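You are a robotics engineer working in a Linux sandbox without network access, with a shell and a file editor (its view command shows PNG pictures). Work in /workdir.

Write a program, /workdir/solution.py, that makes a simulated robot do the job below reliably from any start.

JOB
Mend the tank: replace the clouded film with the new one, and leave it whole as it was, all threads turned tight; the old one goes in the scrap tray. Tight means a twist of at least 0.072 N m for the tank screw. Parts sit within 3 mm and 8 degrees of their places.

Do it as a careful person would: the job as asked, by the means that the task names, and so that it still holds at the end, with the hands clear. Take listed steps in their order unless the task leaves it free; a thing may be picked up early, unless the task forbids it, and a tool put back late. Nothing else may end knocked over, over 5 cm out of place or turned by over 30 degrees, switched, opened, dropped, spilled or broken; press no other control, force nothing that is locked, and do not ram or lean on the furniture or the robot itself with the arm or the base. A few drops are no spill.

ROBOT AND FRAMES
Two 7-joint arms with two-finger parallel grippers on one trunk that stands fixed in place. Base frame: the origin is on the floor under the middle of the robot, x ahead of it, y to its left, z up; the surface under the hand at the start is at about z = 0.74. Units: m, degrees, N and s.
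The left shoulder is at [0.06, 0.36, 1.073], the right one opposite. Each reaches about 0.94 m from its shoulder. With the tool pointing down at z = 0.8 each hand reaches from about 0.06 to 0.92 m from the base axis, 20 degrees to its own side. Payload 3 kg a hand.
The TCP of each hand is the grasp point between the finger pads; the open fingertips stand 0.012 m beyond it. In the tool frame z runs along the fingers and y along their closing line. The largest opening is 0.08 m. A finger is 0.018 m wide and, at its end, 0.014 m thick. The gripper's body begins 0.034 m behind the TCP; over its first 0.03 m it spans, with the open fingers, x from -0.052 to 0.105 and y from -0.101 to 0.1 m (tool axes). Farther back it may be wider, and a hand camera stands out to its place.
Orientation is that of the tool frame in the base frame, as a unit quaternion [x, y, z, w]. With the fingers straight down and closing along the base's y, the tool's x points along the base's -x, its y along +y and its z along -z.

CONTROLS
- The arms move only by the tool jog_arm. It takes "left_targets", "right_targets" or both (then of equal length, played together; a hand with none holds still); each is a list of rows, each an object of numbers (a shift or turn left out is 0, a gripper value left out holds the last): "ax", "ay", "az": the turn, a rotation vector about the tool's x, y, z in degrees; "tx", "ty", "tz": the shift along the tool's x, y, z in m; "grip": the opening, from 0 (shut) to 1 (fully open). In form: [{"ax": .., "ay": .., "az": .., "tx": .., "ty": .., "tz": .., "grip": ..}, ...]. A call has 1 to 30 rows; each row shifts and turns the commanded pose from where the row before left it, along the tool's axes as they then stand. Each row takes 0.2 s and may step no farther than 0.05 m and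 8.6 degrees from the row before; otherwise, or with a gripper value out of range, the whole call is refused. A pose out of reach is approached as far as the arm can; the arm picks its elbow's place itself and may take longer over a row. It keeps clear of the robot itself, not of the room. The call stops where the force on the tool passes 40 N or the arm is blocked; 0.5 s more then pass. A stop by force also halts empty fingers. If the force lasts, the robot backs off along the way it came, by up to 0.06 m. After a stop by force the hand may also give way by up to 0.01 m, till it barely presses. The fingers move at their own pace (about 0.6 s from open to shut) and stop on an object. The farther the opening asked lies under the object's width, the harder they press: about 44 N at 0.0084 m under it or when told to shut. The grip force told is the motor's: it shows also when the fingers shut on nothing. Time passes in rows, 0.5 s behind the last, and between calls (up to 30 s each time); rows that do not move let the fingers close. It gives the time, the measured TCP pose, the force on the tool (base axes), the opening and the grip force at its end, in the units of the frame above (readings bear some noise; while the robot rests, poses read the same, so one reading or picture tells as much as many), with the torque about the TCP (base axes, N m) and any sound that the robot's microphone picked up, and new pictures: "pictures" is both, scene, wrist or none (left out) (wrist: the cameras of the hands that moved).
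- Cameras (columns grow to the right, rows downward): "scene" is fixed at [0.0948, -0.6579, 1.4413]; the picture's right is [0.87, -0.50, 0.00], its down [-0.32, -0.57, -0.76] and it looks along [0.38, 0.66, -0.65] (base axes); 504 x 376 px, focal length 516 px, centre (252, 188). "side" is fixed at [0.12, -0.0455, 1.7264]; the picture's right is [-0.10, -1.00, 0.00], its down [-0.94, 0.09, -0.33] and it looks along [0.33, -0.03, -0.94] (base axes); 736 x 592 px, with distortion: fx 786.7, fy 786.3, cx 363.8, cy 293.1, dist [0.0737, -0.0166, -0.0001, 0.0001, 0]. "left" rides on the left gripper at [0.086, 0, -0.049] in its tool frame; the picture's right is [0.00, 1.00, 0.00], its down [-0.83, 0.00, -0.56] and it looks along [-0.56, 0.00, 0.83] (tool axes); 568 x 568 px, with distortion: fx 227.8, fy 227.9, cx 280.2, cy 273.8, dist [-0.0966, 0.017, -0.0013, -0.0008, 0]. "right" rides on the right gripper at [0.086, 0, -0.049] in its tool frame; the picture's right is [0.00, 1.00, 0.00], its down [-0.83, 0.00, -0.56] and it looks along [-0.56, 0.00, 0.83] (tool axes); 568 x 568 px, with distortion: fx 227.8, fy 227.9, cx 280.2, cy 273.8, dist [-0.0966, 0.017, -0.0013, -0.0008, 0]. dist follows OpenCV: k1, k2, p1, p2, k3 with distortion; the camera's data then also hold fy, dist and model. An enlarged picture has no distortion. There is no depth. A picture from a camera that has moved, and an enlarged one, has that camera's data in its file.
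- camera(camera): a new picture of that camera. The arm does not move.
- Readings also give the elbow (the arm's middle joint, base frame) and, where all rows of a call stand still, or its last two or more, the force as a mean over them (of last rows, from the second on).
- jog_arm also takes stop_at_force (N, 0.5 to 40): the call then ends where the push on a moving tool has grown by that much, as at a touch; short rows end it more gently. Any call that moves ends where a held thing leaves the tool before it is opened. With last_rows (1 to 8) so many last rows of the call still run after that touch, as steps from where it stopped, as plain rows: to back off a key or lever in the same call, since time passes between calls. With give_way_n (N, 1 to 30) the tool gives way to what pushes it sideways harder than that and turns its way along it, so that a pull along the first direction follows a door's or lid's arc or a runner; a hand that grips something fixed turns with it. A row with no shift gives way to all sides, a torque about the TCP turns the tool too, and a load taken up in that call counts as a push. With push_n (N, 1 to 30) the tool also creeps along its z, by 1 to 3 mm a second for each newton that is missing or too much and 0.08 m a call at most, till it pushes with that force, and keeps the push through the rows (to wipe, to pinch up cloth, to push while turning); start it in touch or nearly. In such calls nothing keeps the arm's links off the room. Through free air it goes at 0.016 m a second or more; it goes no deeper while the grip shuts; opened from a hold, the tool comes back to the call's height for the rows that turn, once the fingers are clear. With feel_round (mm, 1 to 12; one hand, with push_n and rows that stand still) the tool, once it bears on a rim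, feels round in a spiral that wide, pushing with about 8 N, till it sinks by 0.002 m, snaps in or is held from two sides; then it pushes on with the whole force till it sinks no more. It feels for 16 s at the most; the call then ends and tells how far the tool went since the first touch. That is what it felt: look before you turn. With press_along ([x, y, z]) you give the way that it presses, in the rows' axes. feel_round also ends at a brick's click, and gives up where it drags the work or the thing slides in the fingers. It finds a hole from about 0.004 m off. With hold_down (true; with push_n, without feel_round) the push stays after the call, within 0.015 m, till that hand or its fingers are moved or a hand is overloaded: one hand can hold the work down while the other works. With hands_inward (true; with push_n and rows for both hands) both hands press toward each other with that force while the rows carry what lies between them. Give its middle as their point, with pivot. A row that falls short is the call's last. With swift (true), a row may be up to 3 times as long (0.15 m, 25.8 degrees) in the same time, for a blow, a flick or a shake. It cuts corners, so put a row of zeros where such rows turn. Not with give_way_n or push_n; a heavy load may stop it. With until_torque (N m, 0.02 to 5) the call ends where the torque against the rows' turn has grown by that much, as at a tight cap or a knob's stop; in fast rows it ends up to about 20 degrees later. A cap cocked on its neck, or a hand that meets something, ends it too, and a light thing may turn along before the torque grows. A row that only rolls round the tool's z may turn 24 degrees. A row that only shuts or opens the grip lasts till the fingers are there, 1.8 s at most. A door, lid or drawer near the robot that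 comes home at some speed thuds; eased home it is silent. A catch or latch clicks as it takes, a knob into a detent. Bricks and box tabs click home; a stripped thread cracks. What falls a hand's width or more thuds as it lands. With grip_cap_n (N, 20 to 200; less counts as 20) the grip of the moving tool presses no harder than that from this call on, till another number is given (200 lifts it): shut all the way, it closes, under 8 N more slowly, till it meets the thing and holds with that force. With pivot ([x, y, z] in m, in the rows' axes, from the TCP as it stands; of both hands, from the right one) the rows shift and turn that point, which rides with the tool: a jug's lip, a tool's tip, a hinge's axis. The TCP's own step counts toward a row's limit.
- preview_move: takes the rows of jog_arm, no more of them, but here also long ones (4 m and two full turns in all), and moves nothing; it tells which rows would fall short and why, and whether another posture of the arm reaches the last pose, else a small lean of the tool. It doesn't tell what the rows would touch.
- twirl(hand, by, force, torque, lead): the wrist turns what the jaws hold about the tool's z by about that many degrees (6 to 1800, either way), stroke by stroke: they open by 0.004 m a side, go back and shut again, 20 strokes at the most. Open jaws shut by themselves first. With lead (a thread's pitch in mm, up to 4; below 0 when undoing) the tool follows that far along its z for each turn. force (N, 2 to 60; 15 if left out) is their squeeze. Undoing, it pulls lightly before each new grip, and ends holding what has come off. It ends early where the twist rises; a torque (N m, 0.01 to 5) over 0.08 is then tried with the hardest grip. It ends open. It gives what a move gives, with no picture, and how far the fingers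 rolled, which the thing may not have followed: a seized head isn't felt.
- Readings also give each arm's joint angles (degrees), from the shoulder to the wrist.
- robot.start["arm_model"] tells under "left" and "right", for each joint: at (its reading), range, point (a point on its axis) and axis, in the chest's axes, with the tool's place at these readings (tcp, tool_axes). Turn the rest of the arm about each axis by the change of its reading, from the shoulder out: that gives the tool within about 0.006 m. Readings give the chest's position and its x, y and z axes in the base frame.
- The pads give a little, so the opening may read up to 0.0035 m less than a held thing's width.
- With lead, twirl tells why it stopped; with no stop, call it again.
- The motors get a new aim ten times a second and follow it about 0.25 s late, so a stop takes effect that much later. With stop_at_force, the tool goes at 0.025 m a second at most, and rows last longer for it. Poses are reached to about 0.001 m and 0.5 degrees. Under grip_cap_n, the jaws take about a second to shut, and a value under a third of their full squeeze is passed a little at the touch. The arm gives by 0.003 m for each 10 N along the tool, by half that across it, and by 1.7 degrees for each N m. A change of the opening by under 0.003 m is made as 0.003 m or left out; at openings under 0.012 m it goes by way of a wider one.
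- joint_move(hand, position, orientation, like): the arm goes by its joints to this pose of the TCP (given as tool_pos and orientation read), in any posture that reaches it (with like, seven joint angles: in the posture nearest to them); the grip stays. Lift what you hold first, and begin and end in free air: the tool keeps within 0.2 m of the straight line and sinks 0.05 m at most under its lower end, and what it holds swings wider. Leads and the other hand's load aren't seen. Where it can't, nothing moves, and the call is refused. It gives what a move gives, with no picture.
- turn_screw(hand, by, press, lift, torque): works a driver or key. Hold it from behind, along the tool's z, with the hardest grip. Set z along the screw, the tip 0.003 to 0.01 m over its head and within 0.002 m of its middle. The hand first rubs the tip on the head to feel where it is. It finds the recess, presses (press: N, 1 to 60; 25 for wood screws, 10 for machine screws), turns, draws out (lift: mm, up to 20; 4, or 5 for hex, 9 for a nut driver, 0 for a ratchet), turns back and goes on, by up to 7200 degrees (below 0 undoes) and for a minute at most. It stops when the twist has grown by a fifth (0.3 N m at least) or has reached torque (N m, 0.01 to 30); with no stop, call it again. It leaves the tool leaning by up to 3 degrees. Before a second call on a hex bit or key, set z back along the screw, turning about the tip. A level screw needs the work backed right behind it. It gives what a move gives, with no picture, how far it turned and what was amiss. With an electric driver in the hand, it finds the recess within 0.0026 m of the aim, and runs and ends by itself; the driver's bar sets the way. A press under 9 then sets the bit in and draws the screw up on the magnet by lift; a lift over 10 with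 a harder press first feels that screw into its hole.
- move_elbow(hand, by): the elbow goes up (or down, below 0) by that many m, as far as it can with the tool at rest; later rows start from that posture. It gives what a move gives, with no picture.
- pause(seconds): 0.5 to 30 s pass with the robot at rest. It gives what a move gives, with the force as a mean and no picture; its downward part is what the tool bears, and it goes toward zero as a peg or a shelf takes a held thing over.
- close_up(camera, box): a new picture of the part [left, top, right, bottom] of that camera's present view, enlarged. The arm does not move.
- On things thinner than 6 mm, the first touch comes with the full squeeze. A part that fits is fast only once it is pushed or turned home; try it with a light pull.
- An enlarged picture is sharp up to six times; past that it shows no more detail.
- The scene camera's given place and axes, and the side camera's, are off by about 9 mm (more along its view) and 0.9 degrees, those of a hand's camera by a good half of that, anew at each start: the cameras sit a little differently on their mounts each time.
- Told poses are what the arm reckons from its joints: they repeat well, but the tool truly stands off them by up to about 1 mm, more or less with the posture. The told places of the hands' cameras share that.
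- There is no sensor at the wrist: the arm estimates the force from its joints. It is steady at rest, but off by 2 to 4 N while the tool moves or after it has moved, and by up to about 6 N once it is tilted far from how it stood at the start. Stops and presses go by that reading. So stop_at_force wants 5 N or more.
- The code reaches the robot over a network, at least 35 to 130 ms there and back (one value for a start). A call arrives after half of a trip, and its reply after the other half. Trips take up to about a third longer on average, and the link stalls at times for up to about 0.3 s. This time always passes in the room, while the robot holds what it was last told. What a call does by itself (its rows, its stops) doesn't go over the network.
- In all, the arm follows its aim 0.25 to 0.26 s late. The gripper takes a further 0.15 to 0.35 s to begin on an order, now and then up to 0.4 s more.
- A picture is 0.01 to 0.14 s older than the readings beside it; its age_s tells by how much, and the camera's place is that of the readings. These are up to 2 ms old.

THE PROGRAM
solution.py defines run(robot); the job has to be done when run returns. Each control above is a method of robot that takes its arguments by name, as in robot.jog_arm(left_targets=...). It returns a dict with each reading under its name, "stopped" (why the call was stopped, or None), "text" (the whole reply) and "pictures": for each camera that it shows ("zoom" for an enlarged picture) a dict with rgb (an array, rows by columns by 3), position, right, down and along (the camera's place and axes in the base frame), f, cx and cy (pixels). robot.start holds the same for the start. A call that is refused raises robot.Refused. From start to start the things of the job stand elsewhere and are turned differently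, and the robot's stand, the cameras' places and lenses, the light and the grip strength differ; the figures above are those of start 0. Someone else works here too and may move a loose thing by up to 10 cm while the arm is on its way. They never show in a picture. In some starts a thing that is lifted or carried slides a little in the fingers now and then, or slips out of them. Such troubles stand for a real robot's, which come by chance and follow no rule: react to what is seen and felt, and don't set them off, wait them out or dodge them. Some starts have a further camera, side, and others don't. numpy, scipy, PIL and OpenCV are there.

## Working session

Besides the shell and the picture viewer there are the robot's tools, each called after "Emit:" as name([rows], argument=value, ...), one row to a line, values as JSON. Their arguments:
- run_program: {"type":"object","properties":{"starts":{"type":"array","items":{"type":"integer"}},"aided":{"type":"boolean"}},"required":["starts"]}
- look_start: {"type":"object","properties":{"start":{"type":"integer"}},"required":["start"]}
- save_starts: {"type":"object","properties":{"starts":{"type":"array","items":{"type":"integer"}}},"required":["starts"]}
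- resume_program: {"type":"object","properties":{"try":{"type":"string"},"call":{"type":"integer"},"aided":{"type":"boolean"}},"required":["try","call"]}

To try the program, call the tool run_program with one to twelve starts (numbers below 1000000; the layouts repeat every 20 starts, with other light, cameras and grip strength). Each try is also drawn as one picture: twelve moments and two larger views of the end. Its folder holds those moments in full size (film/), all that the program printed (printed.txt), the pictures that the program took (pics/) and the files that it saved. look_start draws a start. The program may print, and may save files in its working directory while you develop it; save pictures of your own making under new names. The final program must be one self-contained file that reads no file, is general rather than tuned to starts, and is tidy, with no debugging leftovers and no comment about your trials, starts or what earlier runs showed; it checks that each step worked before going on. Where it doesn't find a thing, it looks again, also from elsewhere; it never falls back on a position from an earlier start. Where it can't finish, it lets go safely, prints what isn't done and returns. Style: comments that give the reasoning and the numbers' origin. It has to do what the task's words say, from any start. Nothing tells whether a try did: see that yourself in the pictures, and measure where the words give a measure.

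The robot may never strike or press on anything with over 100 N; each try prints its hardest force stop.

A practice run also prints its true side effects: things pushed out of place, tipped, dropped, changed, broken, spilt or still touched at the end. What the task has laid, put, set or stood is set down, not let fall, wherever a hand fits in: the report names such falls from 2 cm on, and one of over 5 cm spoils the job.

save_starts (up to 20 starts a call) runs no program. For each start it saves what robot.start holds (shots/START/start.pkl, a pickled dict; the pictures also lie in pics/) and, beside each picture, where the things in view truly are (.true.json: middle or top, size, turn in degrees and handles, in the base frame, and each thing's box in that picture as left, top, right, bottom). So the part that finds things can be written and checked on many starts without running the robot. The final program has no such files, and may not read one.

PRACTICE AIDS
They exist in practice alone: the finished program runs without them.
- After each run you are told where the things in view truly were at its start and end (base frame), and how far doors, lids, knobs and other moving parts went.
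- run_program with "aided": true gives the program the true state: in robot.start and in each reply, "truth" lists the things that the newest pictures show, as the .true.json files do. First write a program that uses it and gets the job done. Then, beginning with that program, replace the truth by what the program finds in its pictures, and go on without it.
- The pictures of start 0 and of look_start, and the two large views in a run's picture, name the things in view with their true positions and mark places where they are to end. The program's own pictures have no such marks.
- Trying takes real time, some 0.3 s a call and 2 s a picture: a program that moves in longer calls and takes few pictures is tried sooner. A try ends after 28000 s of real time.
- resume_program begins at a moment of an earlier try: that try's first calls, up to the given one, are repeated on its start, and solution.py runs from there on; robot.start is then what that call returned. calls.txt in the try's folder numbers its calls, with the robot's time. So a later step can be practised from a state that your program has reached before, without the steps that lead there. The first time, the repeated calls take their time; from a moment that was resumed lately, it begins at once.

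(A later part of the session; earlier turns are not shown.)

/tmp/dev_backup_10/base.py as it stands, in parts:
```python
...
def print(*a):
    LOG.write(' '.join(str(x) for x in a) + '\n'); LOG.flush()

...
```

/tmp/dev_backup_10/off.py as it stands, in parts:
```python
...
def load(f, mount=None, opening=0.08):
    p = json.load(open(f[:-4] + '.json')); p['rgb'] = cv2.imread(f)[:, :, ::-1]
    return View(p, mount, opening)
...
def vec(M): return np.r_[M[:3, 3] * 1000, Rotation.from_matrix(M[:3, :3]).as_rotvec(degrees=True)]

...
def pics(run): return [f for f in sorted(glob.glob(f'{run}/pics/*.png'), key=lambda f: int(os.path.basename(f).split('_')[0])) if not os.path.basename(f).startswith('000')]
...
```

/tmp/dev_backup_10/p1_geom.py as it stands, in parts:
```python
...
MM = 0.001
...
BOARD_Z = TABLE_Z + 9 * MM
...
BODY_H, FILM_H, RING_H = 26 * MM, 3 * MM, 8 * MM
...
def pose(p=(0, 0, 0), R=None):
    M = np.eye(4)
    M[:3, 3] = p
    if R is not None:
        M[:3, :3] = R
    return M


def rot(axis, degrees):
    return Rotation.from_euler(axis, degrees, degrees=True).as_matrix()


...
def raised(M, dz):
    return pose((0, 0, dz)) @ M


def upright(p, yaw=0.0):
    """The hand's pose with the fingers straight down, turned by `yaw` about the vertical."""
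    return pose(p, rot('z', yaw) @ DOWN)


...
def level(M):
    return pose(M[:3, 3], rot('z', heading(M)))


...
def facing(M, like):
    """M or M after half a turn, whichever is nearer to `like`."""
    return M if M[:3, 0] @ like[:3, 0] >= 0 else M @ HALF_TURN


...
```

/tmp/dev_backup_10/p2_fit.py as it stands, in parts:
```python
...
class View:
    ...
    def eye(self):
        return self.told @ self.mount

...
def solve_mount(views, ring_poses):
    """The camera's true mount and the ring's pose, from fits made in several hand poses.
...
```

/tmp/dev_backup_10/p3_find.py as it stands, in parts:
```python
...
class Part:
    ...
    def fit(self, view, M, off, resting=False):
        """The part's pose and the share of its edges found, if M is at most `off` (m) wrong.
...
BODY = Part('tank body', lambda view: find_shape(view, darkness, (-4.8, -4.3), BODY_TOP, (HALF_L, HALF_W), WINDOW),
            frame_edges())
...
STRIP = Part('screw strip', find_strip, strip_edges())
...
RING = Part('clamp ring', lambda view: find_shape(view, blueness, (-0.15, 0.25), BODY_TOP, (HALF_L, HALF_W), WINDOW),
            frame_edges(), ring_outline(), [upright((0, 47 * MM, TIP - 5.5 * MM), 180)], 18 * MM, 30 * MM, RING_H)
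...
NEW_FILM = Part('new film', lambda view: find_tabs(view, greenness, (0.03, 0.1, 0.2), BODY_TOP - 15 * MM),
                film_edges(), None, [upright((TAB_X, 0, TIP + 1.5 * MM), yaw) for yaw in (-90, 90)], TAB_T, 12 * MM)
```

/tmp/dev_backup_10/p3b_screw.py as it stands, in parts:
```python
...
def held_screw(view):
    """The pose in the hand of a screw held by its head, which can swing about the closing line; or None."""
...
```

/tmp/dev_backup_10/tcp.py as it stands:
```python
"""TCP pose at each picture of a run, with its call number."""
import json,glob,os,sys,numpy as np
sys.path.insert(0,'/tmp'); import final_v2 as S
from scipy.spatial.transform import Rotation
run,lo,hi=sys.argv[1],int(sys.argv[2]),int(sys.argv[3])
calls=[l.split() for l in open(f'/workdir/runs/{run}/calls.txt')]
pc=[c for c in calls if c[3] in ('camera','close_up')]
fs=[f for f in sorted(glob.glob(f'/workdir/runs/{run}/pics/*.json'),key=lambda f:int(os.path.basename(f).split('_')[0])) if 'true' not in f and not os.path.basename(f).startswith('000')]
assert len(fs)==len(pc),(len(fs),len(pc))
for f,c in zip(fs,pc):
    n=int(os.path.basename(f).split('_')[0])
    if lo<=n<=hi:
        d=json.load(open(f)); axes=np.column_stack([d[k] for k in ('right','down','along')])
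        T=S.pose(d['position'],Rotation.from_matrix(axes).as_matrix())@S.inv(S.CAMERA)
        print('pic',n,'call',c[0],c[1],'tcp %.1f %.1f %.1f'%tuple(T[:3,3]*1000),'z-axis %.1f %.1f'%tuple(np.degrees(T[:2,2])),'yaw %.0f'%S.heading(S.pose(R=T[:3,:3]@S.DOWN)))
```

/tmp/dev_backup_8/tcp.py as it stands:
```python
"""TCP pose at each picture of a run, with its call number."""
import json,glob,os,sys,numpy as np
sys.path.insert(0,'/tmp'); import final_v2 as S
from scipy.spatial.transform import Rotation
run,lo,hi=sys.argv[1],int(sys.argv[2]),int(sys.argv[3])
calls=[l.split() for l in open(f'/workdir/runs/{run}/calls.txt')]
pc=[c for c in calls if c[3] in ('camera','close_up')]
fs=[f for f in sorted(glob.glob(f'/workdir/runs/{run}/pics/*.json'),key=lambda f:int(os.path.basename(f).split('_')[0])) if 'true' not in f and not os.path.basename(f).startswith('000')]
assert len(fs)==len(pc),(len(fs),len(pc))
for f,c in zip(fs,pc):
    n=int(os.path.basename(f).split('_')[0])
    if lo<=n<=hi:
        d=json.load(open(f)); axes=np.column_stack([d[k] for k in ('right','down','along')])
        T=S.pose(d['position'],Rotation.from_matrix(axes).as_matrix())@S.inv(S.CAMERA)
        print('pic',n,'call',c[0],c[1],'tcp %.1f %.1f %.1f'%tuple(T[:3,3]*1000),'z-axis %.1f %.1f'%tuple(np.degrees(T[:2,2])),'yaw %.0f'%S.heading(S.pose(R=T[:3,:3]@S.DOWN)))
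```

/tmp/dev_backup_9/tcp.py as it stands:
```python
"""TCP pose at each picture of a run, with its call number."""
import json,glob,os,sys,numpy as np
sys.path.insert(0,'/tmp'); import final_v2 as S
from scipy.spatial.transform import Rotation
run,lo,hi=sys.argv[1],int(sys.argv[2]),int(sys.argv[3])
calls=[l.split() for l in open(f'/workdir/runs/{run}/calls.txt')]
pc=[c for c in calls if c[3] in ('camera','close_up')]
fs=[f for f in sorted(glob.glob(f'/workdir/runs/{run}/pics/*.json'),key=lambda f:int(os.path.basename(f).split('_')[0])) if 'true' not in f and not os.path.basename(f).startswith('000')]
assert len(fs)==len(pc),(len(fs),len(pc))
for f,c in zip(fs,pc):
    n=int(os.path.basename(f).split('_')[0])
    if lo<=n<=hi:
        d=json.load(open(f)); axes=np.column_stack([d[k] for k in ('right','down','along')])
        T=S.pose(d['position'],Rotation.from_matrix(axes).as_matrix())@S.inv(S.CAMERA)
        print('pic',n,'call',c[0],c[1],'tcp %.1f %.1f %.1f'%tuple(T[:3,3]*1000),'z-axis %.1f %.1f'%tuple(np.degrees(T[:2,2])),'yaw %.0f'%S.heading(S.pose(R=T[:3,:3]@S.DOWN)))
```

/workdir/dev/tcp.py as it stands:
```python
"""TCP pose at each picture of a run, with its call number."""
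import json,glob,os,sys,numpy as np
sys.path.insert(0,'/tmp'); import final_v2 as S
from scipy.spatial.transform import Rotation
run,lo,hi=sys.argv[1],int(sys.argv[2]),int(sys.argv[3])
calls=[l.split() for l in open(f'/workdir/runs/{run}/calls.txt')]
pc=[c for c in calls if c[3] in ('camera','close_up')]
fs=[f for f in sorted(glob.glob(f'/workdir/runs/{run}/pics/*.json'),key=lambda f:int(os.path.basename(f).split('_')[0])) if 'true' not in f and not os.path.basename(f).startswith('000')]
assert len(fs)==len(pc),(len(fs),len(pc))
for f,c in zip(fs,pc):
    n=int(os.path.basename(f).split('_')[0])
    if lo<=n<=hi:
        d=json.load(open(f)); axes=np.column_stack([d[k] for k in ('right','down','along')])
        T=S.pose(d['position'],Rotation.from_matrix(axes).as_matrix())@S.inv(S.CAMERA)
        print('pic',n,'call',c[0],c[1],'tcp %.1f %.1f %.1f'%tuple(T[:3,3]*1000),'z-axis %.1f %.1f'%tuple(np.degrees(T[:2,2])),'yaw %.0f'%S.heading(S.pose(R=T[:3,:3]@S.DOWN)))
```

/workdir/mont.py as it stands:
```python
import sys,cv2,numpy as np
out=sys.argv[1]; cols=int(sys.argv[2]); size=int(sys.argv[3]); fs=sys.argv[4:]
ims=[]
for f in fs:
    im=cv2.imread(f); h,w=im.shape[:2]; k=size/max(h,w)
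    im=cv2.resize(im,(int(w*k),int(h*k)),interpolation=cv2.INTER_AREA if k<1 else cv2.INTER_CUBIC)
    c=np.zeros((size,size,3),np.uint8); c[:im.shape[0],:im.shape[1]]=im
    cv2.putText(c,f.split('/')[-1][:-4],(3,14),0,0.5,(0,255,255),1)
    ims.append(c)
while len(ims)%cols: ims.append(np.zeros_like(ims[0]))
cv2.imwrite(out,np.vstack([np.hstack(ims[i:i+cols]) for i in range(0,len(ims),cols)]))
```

View /workdir/v/a.png

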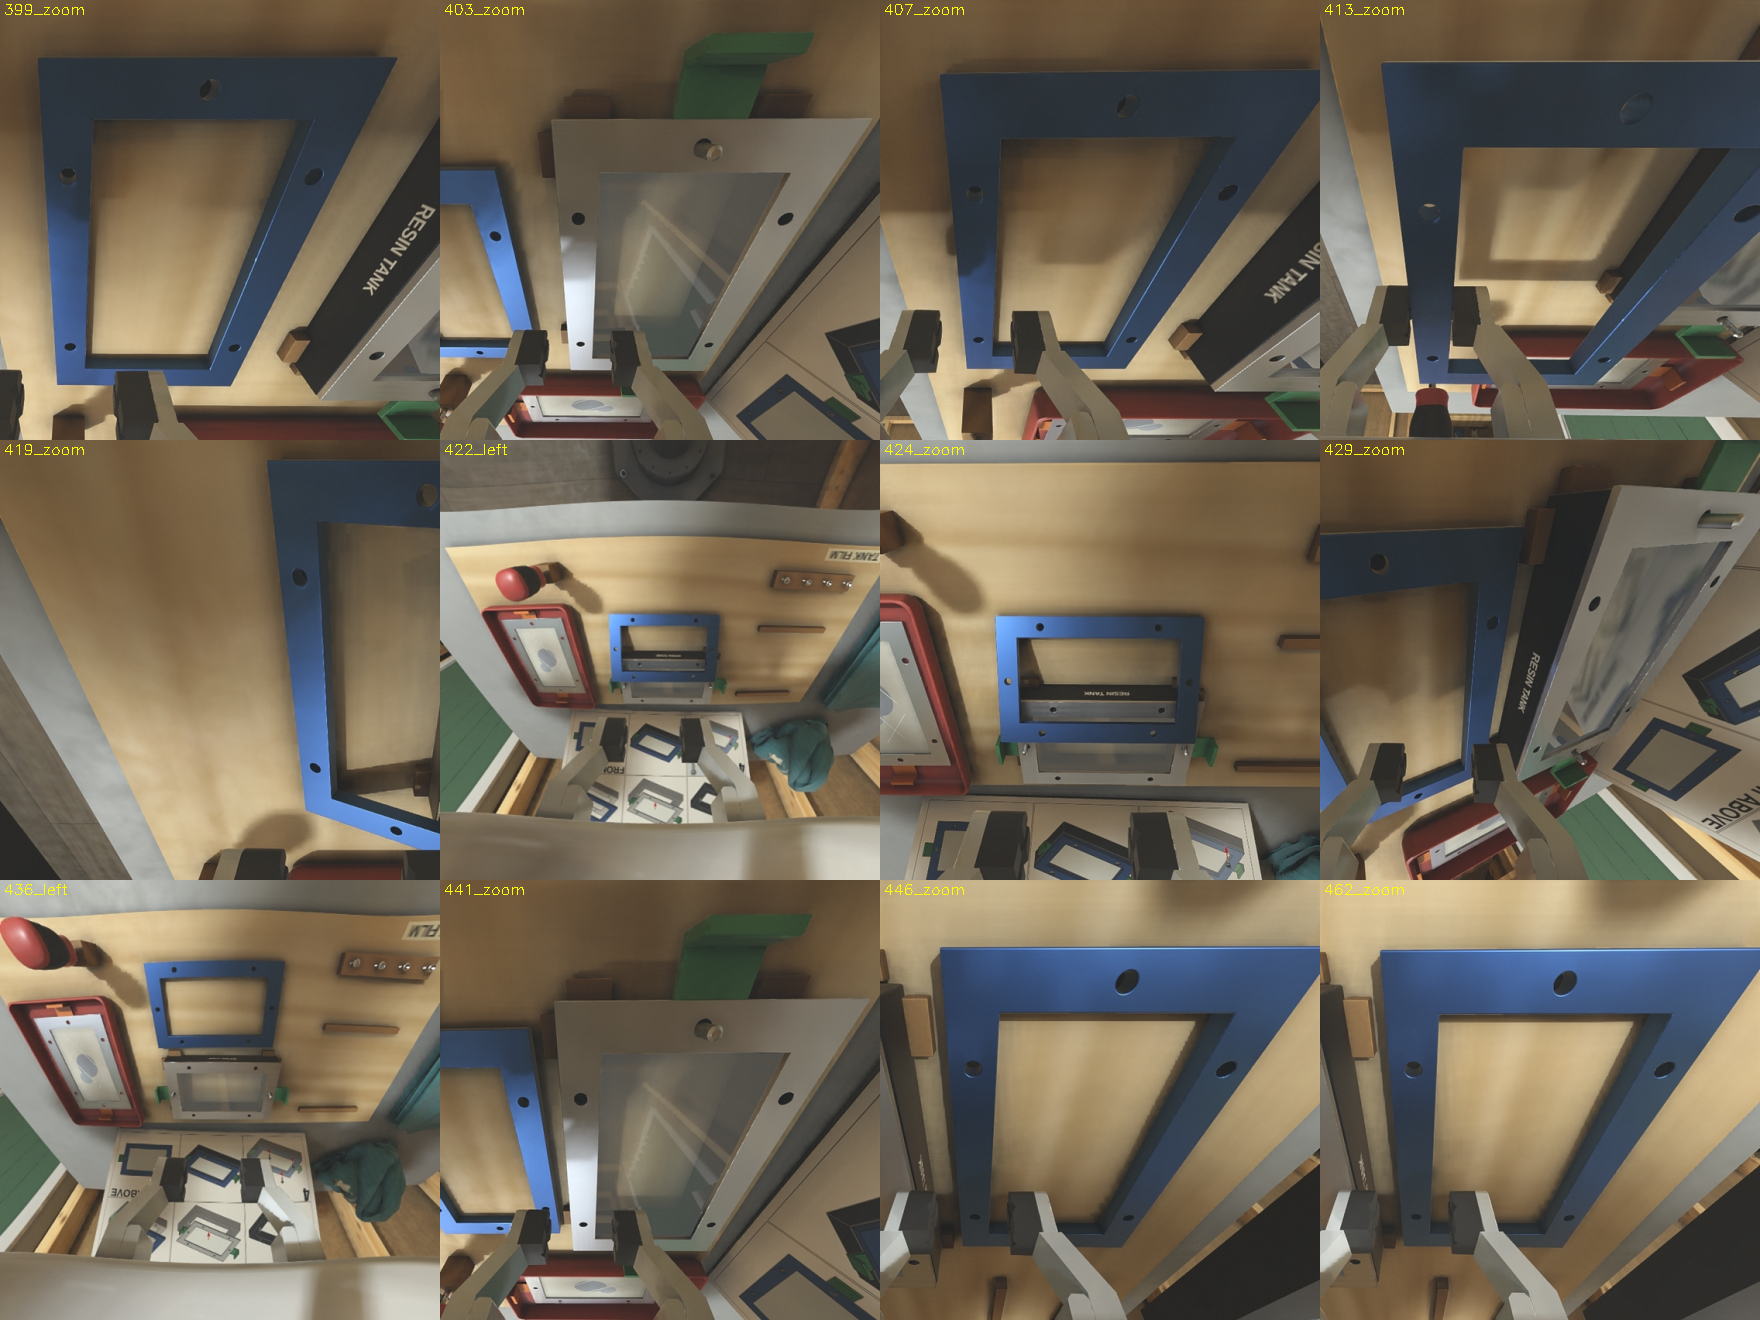

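```bash
cd /workdir && python dev/tcp.py 056_start205 0 2000 | tail -95; wc -l runs/056_start205/calls.txt
```

```text
pic 239 call 199 458.0 tcp 531.6 130.9 815.0 z-axis -0.2 0.0 yaw 180
pic 243 call 203 464.3 tcp 424.7 202.7 797.0 z-axis 0.5 -0.4 yaw -58
pic 250 call 209 472.2 tcp 424.3 202.0 813.7 z-axis 0.0 0.0 yaw -58
pic 253 call 212 480.6 tcp 531.7 132.2 813.5 z-axis 0.3 -0.1 yaw 180
pic 257 call 216 485.4 tcp 532.4 131.3 790.3 z-axis 0.0 -0.2 yaw 180
pic 261 call 220 488.5 tcp 532.5 131.0 814.9 z-axis 0.0 -0.2 yaw -180
pic 266 call 224 497.9 tcp 378.9 228.3 970.6 z-axis -0.1 0.1 yaw -0
pic 268 call 226 499.0 tcp 378.9 228.3 970.6 z-axis -0.1 0.1 yaw -0
pic 273 call 231 507.9 tcp 346.6 295.3 799.5 z-axis -0.0 0.3 yaw -80
pic 275 call 233 509.1 tcp 346.6 295.3 799.5 z-axis -0.0 0.3 yaw -80
pic 278 call 236 512.6 tcp 339.1 58.2 796.5 z-axis 0.1 -0.2 yaw -80
pic 280 call 238 513.9 tcp 339.1 58.2 796.5 z-axis 0.1 -0.2 yaw -80
pic 292 call 249 527.7 tcp 344.6 295.3 799.7 z-axis 0.1 -0.2 yaw -80
pic 294 call 251 528.9 tcp 344.6 295.3 799.7 z-axis 0.1 -0.2 yaw -80
pic 297 call 254 532.4 tcp 337.2 58.5 797.5 z-axis 0.1 -0.2 yaw -80
pic 299 call 256 533.6 tcp 337.3 58.5 797.4 z-axis 0.1 -0.1 yaw -80
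pic 303 call 260 539.9 tcp 377.6 243.1 869.2 z-axis 0.1 0.0 yaw 0
pic 306 call 263 544.1 tcp 383.5 262.9 869.5 z-axis 0.1 0.0 yaw 0
pic 309 call 266 549.1 tcp 385.4 264.2 869.4 z-axis 0.0 0.0 yaw -100
pic 313 call 269 554.7 tcp 413.1 243.0 869.7 z-axis 0.1 0.0 yaw 0
pic 316 call 272 557.2 tcp 395.1 312.7 869.3 z-axis 0.1 0.1 yaw 0
pic 319 call 275 560.2 tcp 387.1 273.7 869.9 z-axis 0.1 0.0 yaw 0
pic 322 call 278 565.2 tcp 388.7 275.2 869.1 z-axis 0.0 -0.1 yaw -100
pic 325 call 281 570.9 tcp 343.1 173.2 869.2 z-axis 0.3 -0.2 yaw -0
pic 328 call 284 578.1 tcp 349.0 144.9 869.7 z-axis -0.1 0.3 yaw -170
pic 332 call 287 585.7 tcp 385.7 147.5 869.9 z-axis -0.0 0.1 yaw 30
pic 340 call 295 602.5 tcp 344.8 295.4 788.2 z-axis 0.2 0.0 yaw -80
pic 352 call 306 623.3 tcp 344.8 295.4 800.3 z-axis 0.3 0.1 yaw -80
pic 354 call 308 624.4 tcp 344.8 295.4 800.3 z-axis 0.3 0.1 yaw -80
pic 357 call 311 628.1 tcp 337.9 58.7 798.1 z-axis 0.1 -0.4 yaw -80
pic 359 call 313 629.3 tcp 337.9 58.7 798.1 z-axis 0.1 -0.4 yaw -80
pic 363 call 317 635.6 tcp 383.3 44.8 870.7 z-axis 0.3 -0.2 yaw -0
pic 366 call 320 638.8 tcp 453.0 44.5 869.6 z-axis 0.3 0.1 yaw 0
pic 369 call 323 643.3 tcp 383.3 114.4 869.9 z-axis -0.0 -0.1 yaw -0
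pic 372 call 326 647.5 tcp 382.8 -26.1 869.5 z-axis -0.0 -0.1 yaw -0
pic 376 call 329 650.9 tcp 329.1 43.9 870.0 z-axis 0.2 0.2 yaw -0
pic 379 call 332 653.8 tcp 452.6 114.3 870.0 z-axis 0.3 0.1 yaw 0
pic 382 call 335 658.6 tcp 452.6 -26.5 869.6 z-axis 0.4 0.1 yaw 0
pic 385 call 338 663.1 tcp 329.2 113.5 869.8 z-axis 0.1 -0.0 yaw 0
pic 388 call 341 666.6 tcp 328.9 -26.6 869.7 z-axis 0.1 -0.0 yaw 0
pic 392 call 345 672.6 tcp 418.7 80.7 869.2 z-axis 0.1 -0.1 yaw -90
pic 395 call 348 675.7 tcp 388.3 61.1 869.2 z-axis 0.0 -0.1 yaw -101
pic 398 call 351 680.0 tcp 385.5 14.0 869.4 z-axis -0.2 0.4 yaw -170
pic 407 call 359 696.5 tcp 342.9 295.2 787.1 z-axis 0.1 0.0 yaw -80
pic 421 call 372 724.4 tcp 344.4 295.0 799.2 z-axis 0.0 0.0 yaw -80
pic 423 call 374 725.5 tcp 344.4 295.0 799.2 z-axis 0.0 0.0 yaw -80
pic 427 call 378 729.8 tcp 337.7 59.0 797.6 z-axis 0.1 0.2 yaw -80
pic 429 call 380 731.0 tcp 337.7 59.0 797.6 z-axis 0.1 0.2 yaw -80
pic 433 call 384 737.2 tcp 383.6 46.3 869.6 z-axis 0.0 0.1 yaw -0
pic 436 call 387 740.7 tcp 434.6 3.7 869.9 z-axis 0.2 0.5 yaw 30
pic 439 call 390 744.6 tcp 373.2 46.3 869.3 z-axis 0.2 0.1 yaw -19
pic 448 call 398 762.3 tcp 344.5 295.5 787.8 z-axis 0.1 -0.2 yaw -80
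pic 453 call 403 777.1 tcp 344.8 295.6 787.7 z-axis -0.0 -0.1 yaw -80
pic 463 call 413 796.4 tcp 344.0 295.6 799.2 z-axis 0.0 -0.3 yaw -80
pic 465 call 415 797.5 tcp 344.0 295.6 799.2 z-axis 0.0 -0.3 yaw -80
pic 468 call 418 801.0 tcp 337.5 57.8 797.1 z-axis 0.1 -0.3 yaw -80
pic 470 call 420 802.2 tcp 337.5 57.8 797.1 z-axis 0.1 -0.3 yaw -80
pic 475 call 424 808.6 tcp 384.9 44.3 869.5 z-axis 0.3 0.1 yaw 0
pic 478 call 427 812.1 tcp 420.8 -2.7 869.6 z-axis -0.0 -0.0 yaw 30
pic 481 call 430 815.9 tcp 363.4 39.9 869.9 z-axis 0.3 -0.3 yaw -21
pic 489 call 438 833.1 tcp 345.2 295.2 788.5 z-axis 0.0 -0.1 yaw -80
pic 495 call 443 847.9 tcp 345.4 295.4 788.6 z-axis -0.1 -0.0 yaw -80
pic 505 call 453 867.6 tcp 343.9 295.4 800.0 z-axis 0.2 -0.1 yaw -80
pic 507 call 455 868.7 tcp 343.9 295.4 800.0 z-axis 0.2 -0.1 yaw -80
pic 510 call 458 872.2 tcp 337.0 57.9 796.9 z-axis 0.2 -0.0 yaw -80
pic 512 call 460 873.4 tcp 337.0 57.9 796.9 z-axis 0.2 -0.0 yaw -80
pic 516 call 464 879.7 tcp 384.9 44.9 869.1 z-axis 0.2 0.5 yaw -0
pic 519 call 467 883.3 tcp 418.5 -1.6 869.2 z-axis 0.1 0.4 yaw 30
pic 522 call 470 887.0 tcp 363.9 40.4 869.2 z-axis 0.2 -0.3 yaw -23
pic 531 call 478 904.9 tcp 344.8 295.2 788.0 z-axis -0.2 -0.0 yaw -80
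pic 536 call 483 919.6 tcp 345.6 295.4 788.0 z-axis -0.1 0.0 yaw -80
pic 547 call 493 939.0 tcp 344.5 262.1 799.9 z-axis 0.1 -0.2 yaw -80
pic 549 call 495 940.2 tcp 344.4 262.1 799.9 z-axis 0.1 -0.2 yaw -80
pic 552 call 498 944.1 tcp 431.1 -42.4 797.8 z-axis 0.1 0.0 yaw -80
pic 554 call 500 945.3 tcp 431.1 -42.4 797.8 z-axis 0.1 0.0 yaw -80
pic 562 call 508 956.2 tcp 345.1 261.6 788.4 z-axis 0.1 0.1 yaw -80
pic 566 call 512 960.4 tcp 344.2 263.1 786.2 z-axis 2.2 0.7 yaw -80
pic 569 call 515 963.4 tcp 344.0 261.5 779.4 z-axis 2.2 0.7 yaw -80
pic 575 call 521 969.8 tcp 343.6 260.7 799.6 z-axis 0.3 -0.2 yaw -80
pic 578 call 524 972.3 tcp 344.3 226.8 799.9 z-axis 0.3 -0.2 yaw -80
pic 580 call 526 973.5 tcp 344.3 226.8 799.9 z-axis 0.3 -0.2 yaw -80
pic 583 call 529 976.8 tcp 432.2 58.3 797.9 z-axis 0.3 -0.1 yaw -80
pic 585 call 531 978.0 tcp 432.2 58.3 797.9 z-axis 0.3 -0.1 yaw -80
pic 593 call 539 988.0 tcp 344.3 226.0 788.8 z-axis -0.0 0.0 yaw -80
pic 598 call 543 992.0 tcp 345.2 227.8 787.3 z-axis -0.0 0.0 yaw -80
pic 601 call 546 994.8 tcp 345.2 227.5 780.2 z-axis -0.5 0.2 yaw -80
pic 607 call 552 1001.5 tcp 344.2 226.6 799.9 z-axis -0.0 0.0 yaw -80
pic 610 call 555 1004.0 tcp 344.3 192.6 799.2 z-axis -0.0 0.0 yaw -80
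pic 612 call 557 1005.2 tcp 344.3 192.6 799.2 z-axis -0.0 0.0 yaw -80
pic 615 call 560 1008.7 tcp 338.1 -41.4 796.6 z-axis -0.0 -0.0 yaw -80
pic 617 call 562 1009.9 tcp 338.1 -41.4 796.5 z-axis -0.0 -0.0 yaw -80
pic 625 call 570 1020.0 tcp 344.2 192.4 788.1 z-axis 0.2 0.3 yaw -80
pic 629 call 574 1024.3 tcp 344.7 195.1 786.2 z-axis -2.7 -0.2 yaw -80
pic 632 call 577 1027.3 tcp 344.5 194.1 778.1 z-axis -2.0 -0.6 yaw -80
pic 638 call 583 1033.5 tcp 344.6 193.3 799.2 z-axis -0.1 -0.2 yaw -80
586 runs/056_start205/calls.txt
```

```bash
cd /workdir && P=runs/056_start205/pics; python mont.py v/a.png 5 360 $P/340_zoom.png $P/407_zoom.png $P/448_zoom.png $P/453_zoom.png $P/489_zoom.png $P/495_zoom.png $P/531_zoom.png $P/536_zoom.png $P/433_zoom.png $P/436_zoom.png $P/439_zoom.png $P/328_zoom.png $P/332_zoom.png $P/395_zoom.png $P/562_zoom.png; sed -n 350,415p runs/056_start205/calls.txt | tr '\n' ';'
```

```text
350 679.9 s pause;351 680.0 s close_up;352 681.6 s jog_arm;353 683.4 s jog_arm;354 687.0 s jog_arm;355 688.1 s jog_arm;356 691.3 s jog_arm;357 695.4 s jog_arm;358 696.5 s pause;359 696.5 s close_up;360 702.2 s jog_arm;361 705.0 s jog_arm;362 707.4 s jog_arm;363 709.7 s jog_arm;364 714.9 s jog_arm;365 716.4 s jog_arm;366 717.2 s jog_arm;367 717.9 s jog_arm;368 718.7 s jog_arm;369 722.5 s jog_arm;370 723.2 s jog_arm;371 724.3 s pause;372 724.4 s close_up;373 725.5 s pause;374 725.5 s close_up;375 728.0 s jog_arm;376 728.7 s jog_arm;377 729.8 s pause;378 729.8 s close_up;379 731.0 s pause;380 731.0 s close_up;381 732.7 s jog_arm;382 736.0 s jog_arm;383 737.1 s pause;384 737.2 s close_up;385 739.6 s jog_arm;386 740.7 s pause;387 740.7 s close_up;388 743.5 s jog_arm;389 744.6 s pause;390 744.6 s close_up;391 746.3 s jog_arm;392 748.9 s jog_arm;393 752.7 s jog_arm;394 754.0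 s jog_arm;395 757.2 s jog_arm;396 761.2 s jog_arm;397 762.3 s pause;398 762.3 s close_up;399 767.0 s jog_arm;400 772.2 s jog_arm;401 776.0 s jog_arm;402 777.0 s pause;403 777.1 s close_up;404 780.0 s jog_arm;405 783.4 s jog_arm;406 788.0 s jog_arm;407 789.2 s jog_arm;408 789.9 s jog_arm;409 790.7 s jog_arm;410 791.5 s jog_arm;411 795.2 s jog_arm;412 796.3 s pause;413 796.4 s close_up;414 797.5 s pause;415 797.5 s close_up;
```

View /workdir/v/a.png

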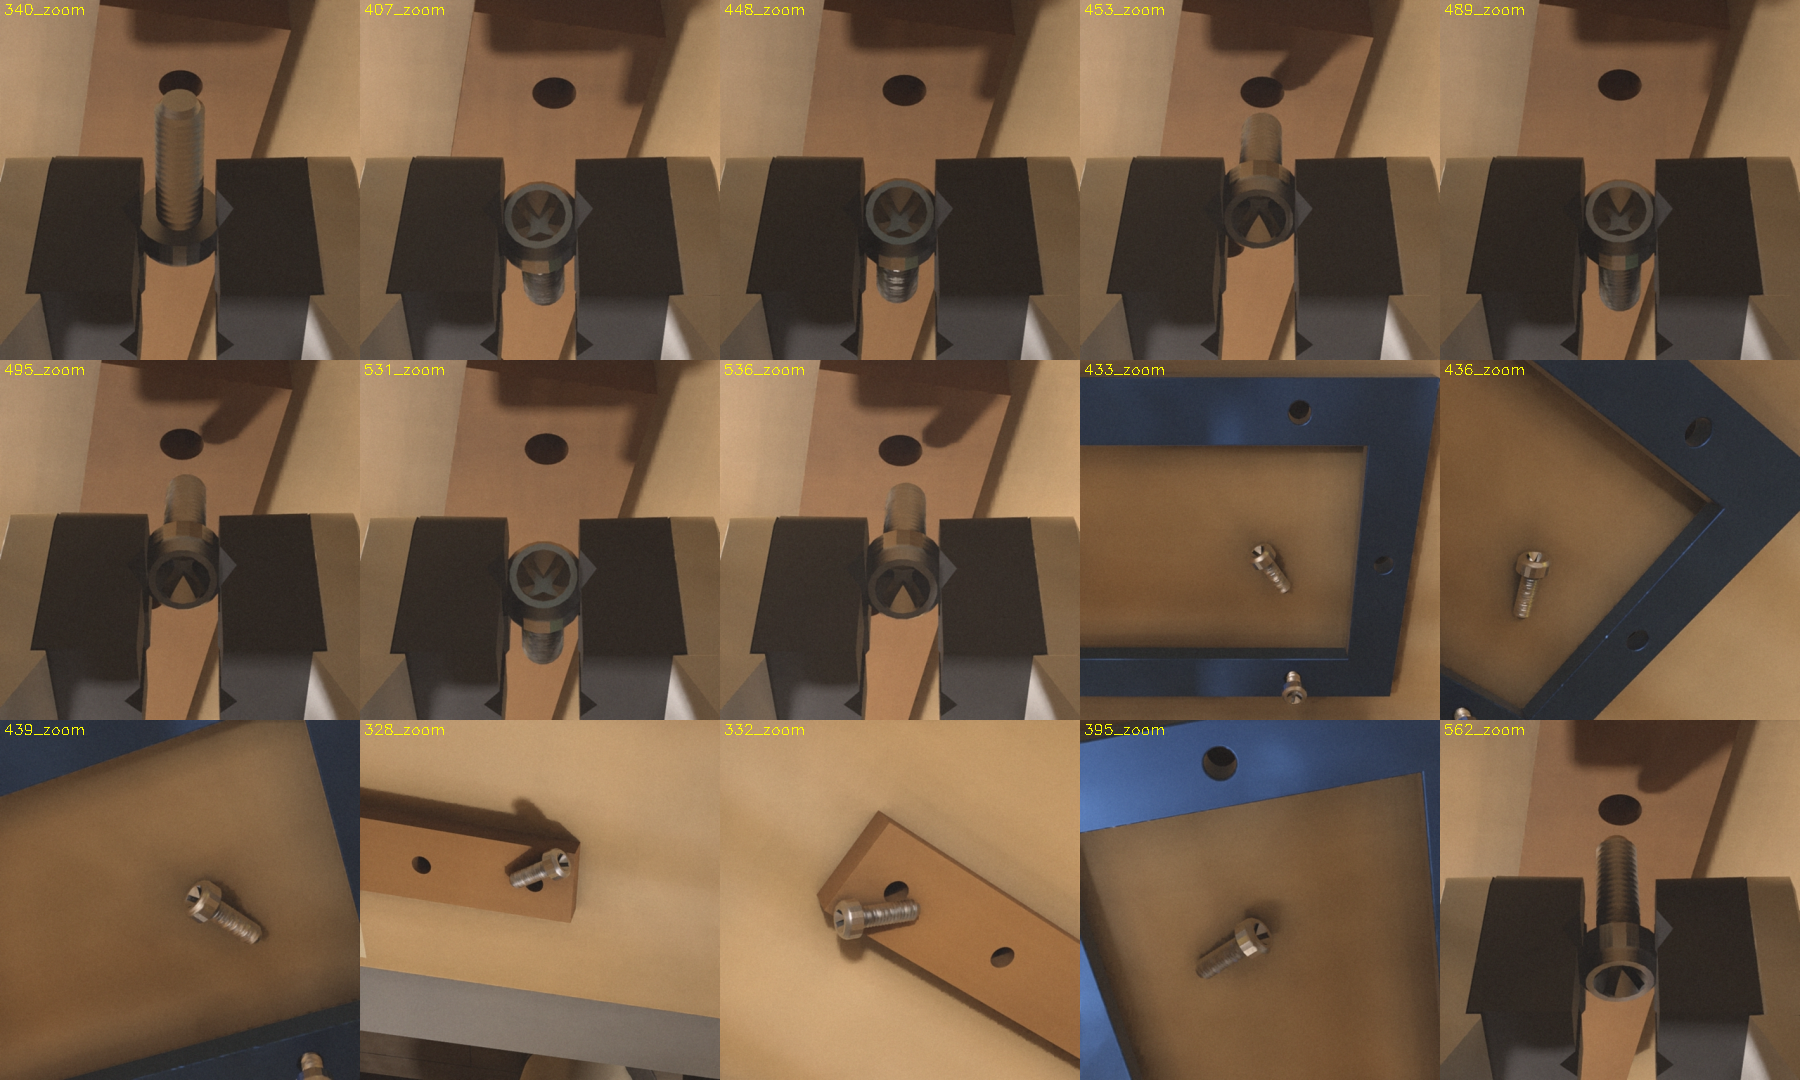

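```bash
cd /workdir && cat dev/off.py dev/mkstate.py; ls dev/x*.py -t | head -8; cat dev/x21.py | head -40; cat dev/t29.py | head -40
```

```text
import json, glob, sys, time, os
for f in ('p1_geom','p2_fit','p3_find','p3b_screw'):
    if os.path.exists(f'/workdir/dev/{f}.py'): exec(open(f'/workdir/dev/{f}.py').read())
np.set_printoptions(precision=2, suppress=True, linewidth=200)
def load(f, mount=None, opening=0.08):
    p = json.load(open(f[:-4] + '.json')); p['rgb'] = cv2.imread(f)[:, :, ::-1]
    return View(p, mount, opening)
def truths(s):
    th = {}
    for f in glob.glob(f'/workdir/shots/{s % 20}/pics/*.true.json'):
        for t in json.load(open(f))['things']:
            if 'centre' in t: th[t['name']] = t
    return th
def draw(v, model, M, k=1):
    im = cv2.resize(np.ascontiguousarray(v.rgb[:, :, ::-1].astype(np.uint8)), None, fx=k, fy=k, interpolation=cv2.INTER_CUBIC)
    rows = np.array(model.rows); P = carry(M, rows[:, :3])
    sight = carry(inv(M), v.eye[:3, 3]) - rows[:, :3]
    f1, f2 = (sight * rows[:, 6:9]).sum(1) > 0, (sight * rows[:, 9:12]).sum(1) > 0
    use = ((f1 != f2) if model.hue else (f1 | f2)) & v.shows(P)
    for u in (v.project(P[use]) + .5) * k - .5: cv2.circle(im, tuple(np.round(u * 16).astype(int)), 12, (0, 255, 255), -1, cv2.LINE_AA, 4)
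    return im
def sheet(name, ims, cols, size=None):
    if size: ims = [cv2.resize(i, (size, size), interpolation=cv2.INTER_AREA) for i in ims]
    ims = list(ims)
    while len(ims) % cols: ims.append(np.zeros_like(ims[0]))
    cv2.imwrite(name, np.vstack([np.hstack(ims[i:i+cols]) for i in range(0, len(ims), cols)]))
def vec(M): return np.r_[M[:3, 3] * 1000, Rotation.from_matrix(M[:3, :3]).as_rotvec(degrees=True)]

import pickle
def pics(run): return [f for f in sorted(glob.glob(f'{run}/pics/*.png'), key=lambda f: int(os.path.basename(f).split('_')[0])) if not os.path.basename(f).startswith('000')]
def fits(run):
    out = []; P = pics(run)
    for k, d in enumerate(pickle.load(open(f'{run}/fits.pkl', 'rb'))):
        d['file'] = P[d.get('index', k + 1)]
        d['view'] = load(d['file'], d['mount'], d['opening']); out.append(d)
    return out
# states of earlier tries, as literals, keyed by the left hand's told position at that call
exec(open('/workdir/dev/off.py').read())
out = []
for run in sys.argv[1:]:
    st = pickle.load(open(run if run.endswith('.pkl') else run + '/state.pkl', 'rb'))
    if run.startswith('runs/011'):
        D = fits(run); ms = []
        for ds in (D[6:12], D[:6]):
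            F = [fit_edges([d['view']], frame_edges(), d['found'], 2.5 * MM, (2 * MM, 1))[0] for d in ds]
            ms.append(calibrate([d['view'] for d in ds], F)[0])
        st['mounts'] = tuple(ms); st['ring'] = level(st['ring']); st['ring'][2, 3] = 0.786; st['tank'] = raised(st['ring'], -0.011)
    out.append(st); print('#', run, 'call', st['call'])
print('from numpy import array, float64')
np.set_printoptions(precision=7)
print('STATES =', repr(out).replace('np.float64', 'float64'))
print('''
def resumed(robot):
    robot = Counted(robot); job = Job(robot)
    st = min(STATES, key=lambda s: np.linalg.norm(s['aims'][0][:3, 3] - robot.start['left_tool_pos']) + np.linalg.norm(s['aims'][1][:3, 3] - robot.start['right_tool_pos']))
    for k, v in st.items():
        if k not in ('mounts', 'aims', 'call', 'lens'): setattr(job, k, v)
    job.left.mount, job.right.mount = st['mounts']; job.left.aim, job.right.aim = st['aims']; _N['call'] = st['call']
    return job
''')
dev/x22.py
dev/x21.py
dev/x20.py
dev/x19.py
dev/x18.py
dev/x17.py
dev/x16.py
dev/x15.py


def run(robot):
    robot = Counted(robot); job = Job(robot); L = job.left
    def swivel():
        a, b = L.pose[:2, 3] - (0.06, 0.36), L.reading('elbow')[:2] - (0.06, 0.36)
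        return (a[0] * b[1] - a[1] * b[0]) / np.linalg.norm(a)
    def show(tag):
        t = [l[60:] for l in L.reply['text'].splitlines() if 'out of reach' in l]
        print(tag, np.round(L.pose[:3, 3] * 1000).astype(int), round(L.yaw(L.pose)), 'J', np.round(L.reading('joint angles')).astype(int), 'out %.2f' % swivel(), L.reply.get('stopped') or '', t or '')
    show('start')
    for k in range(2):
        for p in ((0.346, 0.388, 0.801), (0.34, 0.15, 0.8), (0.346, 0.354, 0.801), (0.43, 0.06, 0.8), (0.346, 0.32, 0.801), (0.58, 0.07, 0.84), (0.346, 0.286, 0.801), (0.58, 0.175, 0.84)):
            end = upright(p, -80)
            L.travel(end, 0.84); L.go(raised(end, -0.02), step=2 * MM); show('at'); L.go(end, step=4 * MM)
    for p, yaw in (((0.33, 0.36, 0.87), 30), ((0.33, 0.47, 0.87), -170), ((0.33, 0.2, 0.87), 30), ((0.33, 0.3, 0.87), -170), ((0.33, 0.0, 0.87), 30), ((0.33, 0.0, 0.87), -170), ((0.24, 0.3, 1.03), 0), ((0.24, 0.44, 1.03), 0)):
        L.look_from(p, yaw, 0.87); show('look')
    for p, yaw in (((0.32, 0.3, 0.8), -144), ((0.32, 0.36, 0.8), 40), ((0.31, 0.42, 0.8), -40), ((0.48, 0.175, 0.84), -180), ((0.48, 0.075, 0.84), 20), ((0.68, 0.075, 0.84), -80)):
        try: L.travel(upright(p, yaw), 0.86)
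        except Trouble as t: print(t)
        show('at')
    L.take_posture(ELBOW_UP); show('up')
    job.right.take_posture(ELBOW_UP); print(job.right.reading('joint angles'))
src = open('/workdir/dev/t25.py').read()
exec(src.split('def work(d)')[0])
def brighten(v, point, level):
    if level:
        patch = v.colours(v.project(point + square(30 * MM, 3 * MM))[None])[0]
        v.gain = float(np.clip(level / np.median(patch.max(-1)), 1, 3)); v.rgb = v.rgb * v.gain
    else: v.gain = 1
def work(d):
    res = []
    for level in LEVELS:
        v = load(d['file'], d['mount'], d['opening']); T = lying(d, v)
        brighten(v, d['centre'] if d['tag'] == 'tile' else d['ray'][len(d['ray']) // 4], level)
        out = fit(d, v)
        near = lambda h, a, c: np.linalg.norm(v.project(h + 7.6 * MM * a) - v.project(c))
        hit = sum(any(near(h, a, c) < 45 for h, a in out) for c in T)
        false = sum(not any(np.linalg.norm(at_height(v, h + 7 * MM * a, t['centre'][2]) - t['centre']) < 0.009 for t in d['truth']) for h, a in out)
        res.append((len(T), hit, false, v.gain))
    return d['run'], d['tag'], d['call'], res
LEVELS = (0, 130, 170)
if __name__ == '__main__':
    runs = ['runs/054_start147', 'runs/054_start150', 'runs/049_start112', 'runs/046_start115', 'runs/042_start56', 'runs/041_start48', 'runs/037_start30', 'runs/036_start30', 'runs/035_start30', 'runs/034_start30', 'runs/033_start25']
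    D = sum((items(r) for r in runs), [])
    D = [d for d in D if d['tag'] == 'tile' or 'ray' in d]
    for d in D:
        if d['run'] == '054_start147' and d['call'] > 436: d['truth'] = list(d['truth']) + ([] if any(t['tilt'] > 45 for t in d['truth']) else [dict(centre=[0.319, 0.426, 0.752], tilt=81)])
    with Pool(2) as p: R = p.map(work, D, 4)
    pickle.dump(R, open('/tmp/t29.pkl', 'wb'))
    for run in sorted({r[0] for r in R}):
        for tag in ('tile', 'side'):
            A = np.array([r[3] for r in R if r[0] == run and r[1] == tag])
            if len(A): print(run, tag, len(A), 'true', A[:, 0, 0].sum(), 'hit', A[:, :, 1].sum(0), 'false', A[:, :, 2].sum(0), 'gain', np.median(A[:, :, 3], 0))
```

```bash
cd /workdir && grep -l "does not swing\|held back" runs/*/printed.txt | head -30; grep -n "straighten" dev/x*.py | head
```

```text
runs/016_start20/printed.txt
runs/016_start23/printed.txt
runs/016_start30/printed.txt
runs/016_start31/printed.txt
runs/019_start22/printed.txt
runs/019_start24/printed.txt
runs/019_start26/printed.txt
runs/025_start22/printed.txt
runs/026_start20/printed.txt
runs/033_start25/printed.txt
runs/037_start33/printed.txt
runs/049_start109/printed.txt
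runs/054_start150/printed.txt
runs/056_start204/printed.txt
runs/056_start205/printed.txt
runs/056_start206/printed.txt
```

```bash
cd /workdir && python dev/tcp.py 056_start205 0 60; python dev/tcp.py 056_start205 150 240; cat > dev/t30.py <<'EOF'
exec(open('/workdir/dev/off.py').read())
def dbg_screw(*a, **k): pass
run = 'runs/056_start205'
P = pics(run)
print([os.path.basename(p) for p in P[:16]])
EOF
python dev/t30.py
```

```text
pic 5 call 4 5.8 tcp 418.5 300.8 1059.8 z-axis 0.3 0.1 yaw 0
pic 10 call 8 12.1 tcp 525.7 16.3 927.0 z-axis 0.2 0.1 yaw -20
pic 14 call 11 16.8 tcp 532.1 23.6 926.6 z-axis 0.1 0.1 yaw 60
pic 17 call 14 21.1 tcp 527.7 27.4 926.7 z-axis 0.0 0.2 yaw 130
pic 21 call 17 25.3 tcp 527.6 70.1 918.8 z-axis 0.2 -17.7 yaw 90
pic 25 call 20 31.0 tcp 527.8 -20.8 919.9 z-axis 0.1 19.7 yaw 0
pic 29 call 23 35.0 tcp 492.6 26.9 924.1 z-axis 15.0 -0.1 yaw 0
pic 34 call 27 43.7 tcp 527.3 26.8 926.6 z-axis -0.1 0.3 yaw 20
pic 38 call 30 48.4 tcp 521.4 21.2 925.6 z-axis 0.1 -0.0 yaw -60
pic 41 call 33 52.7 tcp 530.9 27.8 925.5 z-axis -0.1 -0.1 yaw -130
pic 45 call 36 56.8 tcp 530.0 -15.9 919.3 z-axis 0.3 17.5 yaw -90
pic 49 call 39 62.4 tcp 529.4 73.7 916.5 z-axis 0.0 -19.4 yaw 0
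pic 52 call 42 65.7 tcp 492.9 26.8 918.9 z-axis 15.1 0.0 yaw -0
pic 56 call 45 71.0 tcp 483.6 77.1 826.2 z-axis 0.1 -0.2 yaw -80
pic 155 call 119 358.7 tcp 483.3 28.7 815.2 z-axis 0.7 0.1 yaw -90
pic 161 call 125 365.6 tcp 482.8 29.4 811.9 z-axis -0.2 -0.1 yaw -90
pic 164 call 128 373.2 tcp 338.7 8.3 811.7 z-axis -0.4 -0.2 yaw -90
pic 169 call 132 378.1 tcp 338.5 7.5 761.8 z-axis -0.2 -0.3 yaw -90
pic 174 call 137 381.8 tcp 337.3 8.4 787.9 z-axis -0.2 -0.2 yaw -90
pic 177 call 140 384.4 tcp 336.6 57.9 797.8 z-axis 0.1 -0.1 yaw -80
pic 179 call 142 385.6 tcp 336.6 57.9 797.9 z-axis 0.1 -0.1 yaw -80
pic 182 call 145 388.8 tcp 431.3 -41.8 798.1 z-axis 0.1 -0.1 yaw -80
pic 184 call 147 390.0 tcp 431.3 -41.8 798.1 z-axis 0.1 -0.1 yaw -80
pic 187 call 150 392.9 tcp 432.0 58.5 797.4 z-axis 0.1 -0.1 yaw -80
pic 189 call 152 394.1 tcp 432.0 58.4 797.4 z-axis 0.1 -0.1 yaw -80
pic 192 call 155 397.3 tcp 337.2 -41.6 796.4 z-axis 0.1 -0.1 yaw -80
pic 195 call 157 398.5 tcp 337.2 -41.6 796.3 z-axis 0.1 -0.1 yaw -80
pic 199 call 161 407.1 tcp 498.8 -172.5 971.6 z-axis 0.2 0.1 yaw -0
pic 201 call 163 408.5 tcp 498.8 -172.5 971.7 z-axis 0.2 0.1 yaw -0
pic 205 call 167 414.4 tcp 529.1 -72.2 812.6 z-axis -0.0 -0.1 yaw -90
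pic 212 call 173 421.3 tcp 527.9 -70.5 811.7 z-axis -0.1 -0.2 yaw -91
pic 215 call 176 429.1 tcp 595.5 -201.4 811.6 z-axis -0.1 0.1 yaw -0
pic 219 call 180 434.1 tcp 596.1 -202.7 768.0 z-axis -0.1 -0.2 yaw -0
pic 223 call 184 438.5 tcp 596.1 -202.3 790.9 z-axis -0.4 -0.3 yaw -0
pic 226 call 187 441.9 tcp 498.1 -201.0 970.5 z-axis 0.1 0.1 yaw 0
pic 229 call 189 443.3 tcp 498.1 -201.0 970.5 z-axis 0.1 0.1 yaw 0
pic 233 call 193 449.0 tcp 478.9 246.9 969.4 z-axis 0.1 0.2 yaw 0
pic 235 call 195 450.2 tcp 478.9 246.9 969.4 z-axis 0.1 0.2 yaw 0
pic 239 call 199 458.0 tcp 531.6 130.9 815.0 z-axis -0.2 0.0 yaw 180
['005_left.png', '010_right.png', '014_zoom.png', '017_zoom.png', '021_zoom.png', '025_zoom.png', '029_zoom.png', '034_left.png', '038_zoom.png', '041_zoom.png', '045_zoom.png', '049_zoom.png', '052_zoom.png', '056_zoom.png', '084_left.png', '107_zoom.png']
```

```bash
cd /workdir && cat > dev/t30.py <<'EOF'
exec(open('/workdir/dev/off.py').read())
def dbg_screw(*a, **k): pass
run = 'runs/056_start205'
def f(n): return glob.glob(f'{run}/pics/{n:03d}_*.png')[0]
def cal(ns):
    ring = pose((0.53, 0.027, 0.786), rot('z', 90)); mount = np.eye(4); views, poses = [], []
    for n in ns:
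        view = load(f(n), mount)
        guesses = [ring] + [facing(M, ring) for M in RING.spot(view)]
        M, share = max((RING.fit(view, g, 20 * MM) for g in guesses), key=lambda fit: fit[1])
        if share > 0.75:
            views.append(view); poses.append(M); mount, ring, spread = solve_mount(views, poses)
    print(len(views), vec(mount), vec(ring), spread); return mount, ring
mr, _ = cal((10, 14, 17, 21, 25, 29)); ml, ring = cal((34, 38, 41, 45, 49, 52))
tank = raised(level(ring), -0.011)
M, s = BODY.fit(load(f(239), ml, 0.012), tank, 5 * MM); print('body', s, vec(M)); tank = level(M)
M, s = NEW_FILM.fit(load(f(261), ml, 0.012), raised(tank, 0.003), 5 * MM); print('film', s, vec(M))
park = tank @ pose((-0.02, 0.145, 0)); park[2, 3] = BOARD_Z + RING_H
for n in (174, 177, 278, 297, 357, 427, 468, 510, 615):
    M, s = RING.fit(load(f(n), ml, 0.015), park, 8 * MM); print('ring', n, s, vec(M))
    if n == 427: parked = M
v = load(f(266), ml); rough = STRIP.spot(v)[0]; strip = facing(STRIP.fit(load(f(268), ml), rough, 14 * MM)[0], tank)
for n in (273, 292, 352, 421, 463, 505):
    M, s = STRIP.fit(load(f(n), ml, 0.015), strip, 5 * MM, True); print('strip', n, s, vec(M))
    if n == 421: strip_ = M
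for n in (340, 407, 448, 453, 489, 495, 531, 536, 562):
    print(n, vec(held_screw(load(f(n), ml, 0.008))))
aimL = load(f(429), ml).tool; aimR = upright((0.38, tank[1, 3] - 0.4, 1.05))
pickle.dump(dict(tank=tank, ring=facing(parked, park), strip=strip_, last_held=np.array([0.383, 0.045, 0.76]), head_z={}, mounts=(ml, mr), aims=(aimL, aimR), call=380), open('/tmp/st205.pkl', 'wb'))
EOF
python dev/t30.py
```

```text
6 [ 0.47 -1.93 -7.34 -0.19  0.23  0.16] [528.72  26.38 787.36  -0.03  -0.16  89.71] 0.0003049046456420759
6 [ 2.31  6.71  7.05  0.05 -0.03  0.18] [530.72  25.47 784.78  -0.03  -0.31  89.67] 0.0002078998741115031
body 0.99644128113879 [530.25  27.97 774.19  -0.03  -0.15  89.69]
film 0.9220489977728286 [530.55  27.29 776.97  -0.01   0.04  89.85]
ring 174 0.9633333333333334 [385.13   5.76 756.09  -0.44  -0.31  89.73]
ring 177 0.967741935483871 [384.97   5.98 756.32  -0.42  -0.28  89.8 ]
ring 278 0.8514056224899599 [385.26   6.3  756.53  -0.31  -0.35  89.82]
ring 297 0.9635627530364372 [385.     6.22 756.23  -0.35  -0.35  89.81]
ring 357 0.9798387096774194 [385.22   6.14 756.27  -0.3   -0.33  89.82]
ring 427 0.984 [385.02   5.99 756.25  -0.36  -0.36  89.79]
ring 468 0.9838709677419355 [384.89   5.94 756.39  -0.38  -0.37  89.8 ]
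ring 510 0.98 [385.04   5.82 756.44  -0.37  -0.38  89.81]
ring 615 0.9884615384615385 [385.77   5.86 756.11  -0.47  -0.51  89.73]
strip 273 1.0 [345.04 242.5  758.26   0.04  -0.06  89.8 ]
strip 292 0.9388888888888889 [344.84 242.72 758.1    0.08  -0.06  89.78]
strip 352 1.0 [344.6  242.75 758.03   0.15  -0.1   89.82]
strip 421 1.0 [344.6  242.63 758.09   0.13  -0.1   89.8 ]
strip 463 1.0 [344.97 242.36 758.21   0.07  -0.1   89.8 ]
strip 505 1.0 [344.94 242.69 758.34   0.08  -0.16  89.83]
340 [ 0.76  0.07  6.97 -0.78 83.87  0.7 ]
407 [  0.26  -0.01   7.65  -0.79 -81.19  -0.68]
448 [  0.64   0.05   7.78   1.75 -81.47   1.51]
453 [  1.82   0.     8.62  -0.01 -17.65  -0.  ]
489 [  0.17   0.02   8.12   0.81 -84.78   0.74]
495 [  1.46   0.01   8.31   0.07 -18.1    0.01]
531 [ -0.03   0.03   7.9    1.09 -81.     0.93]
536 [  1.5    0.01   7.6    0.29 -18.37   0.05]
562 [-1.99 -0.02  6.68  2.39 -0.32  0.01]
```

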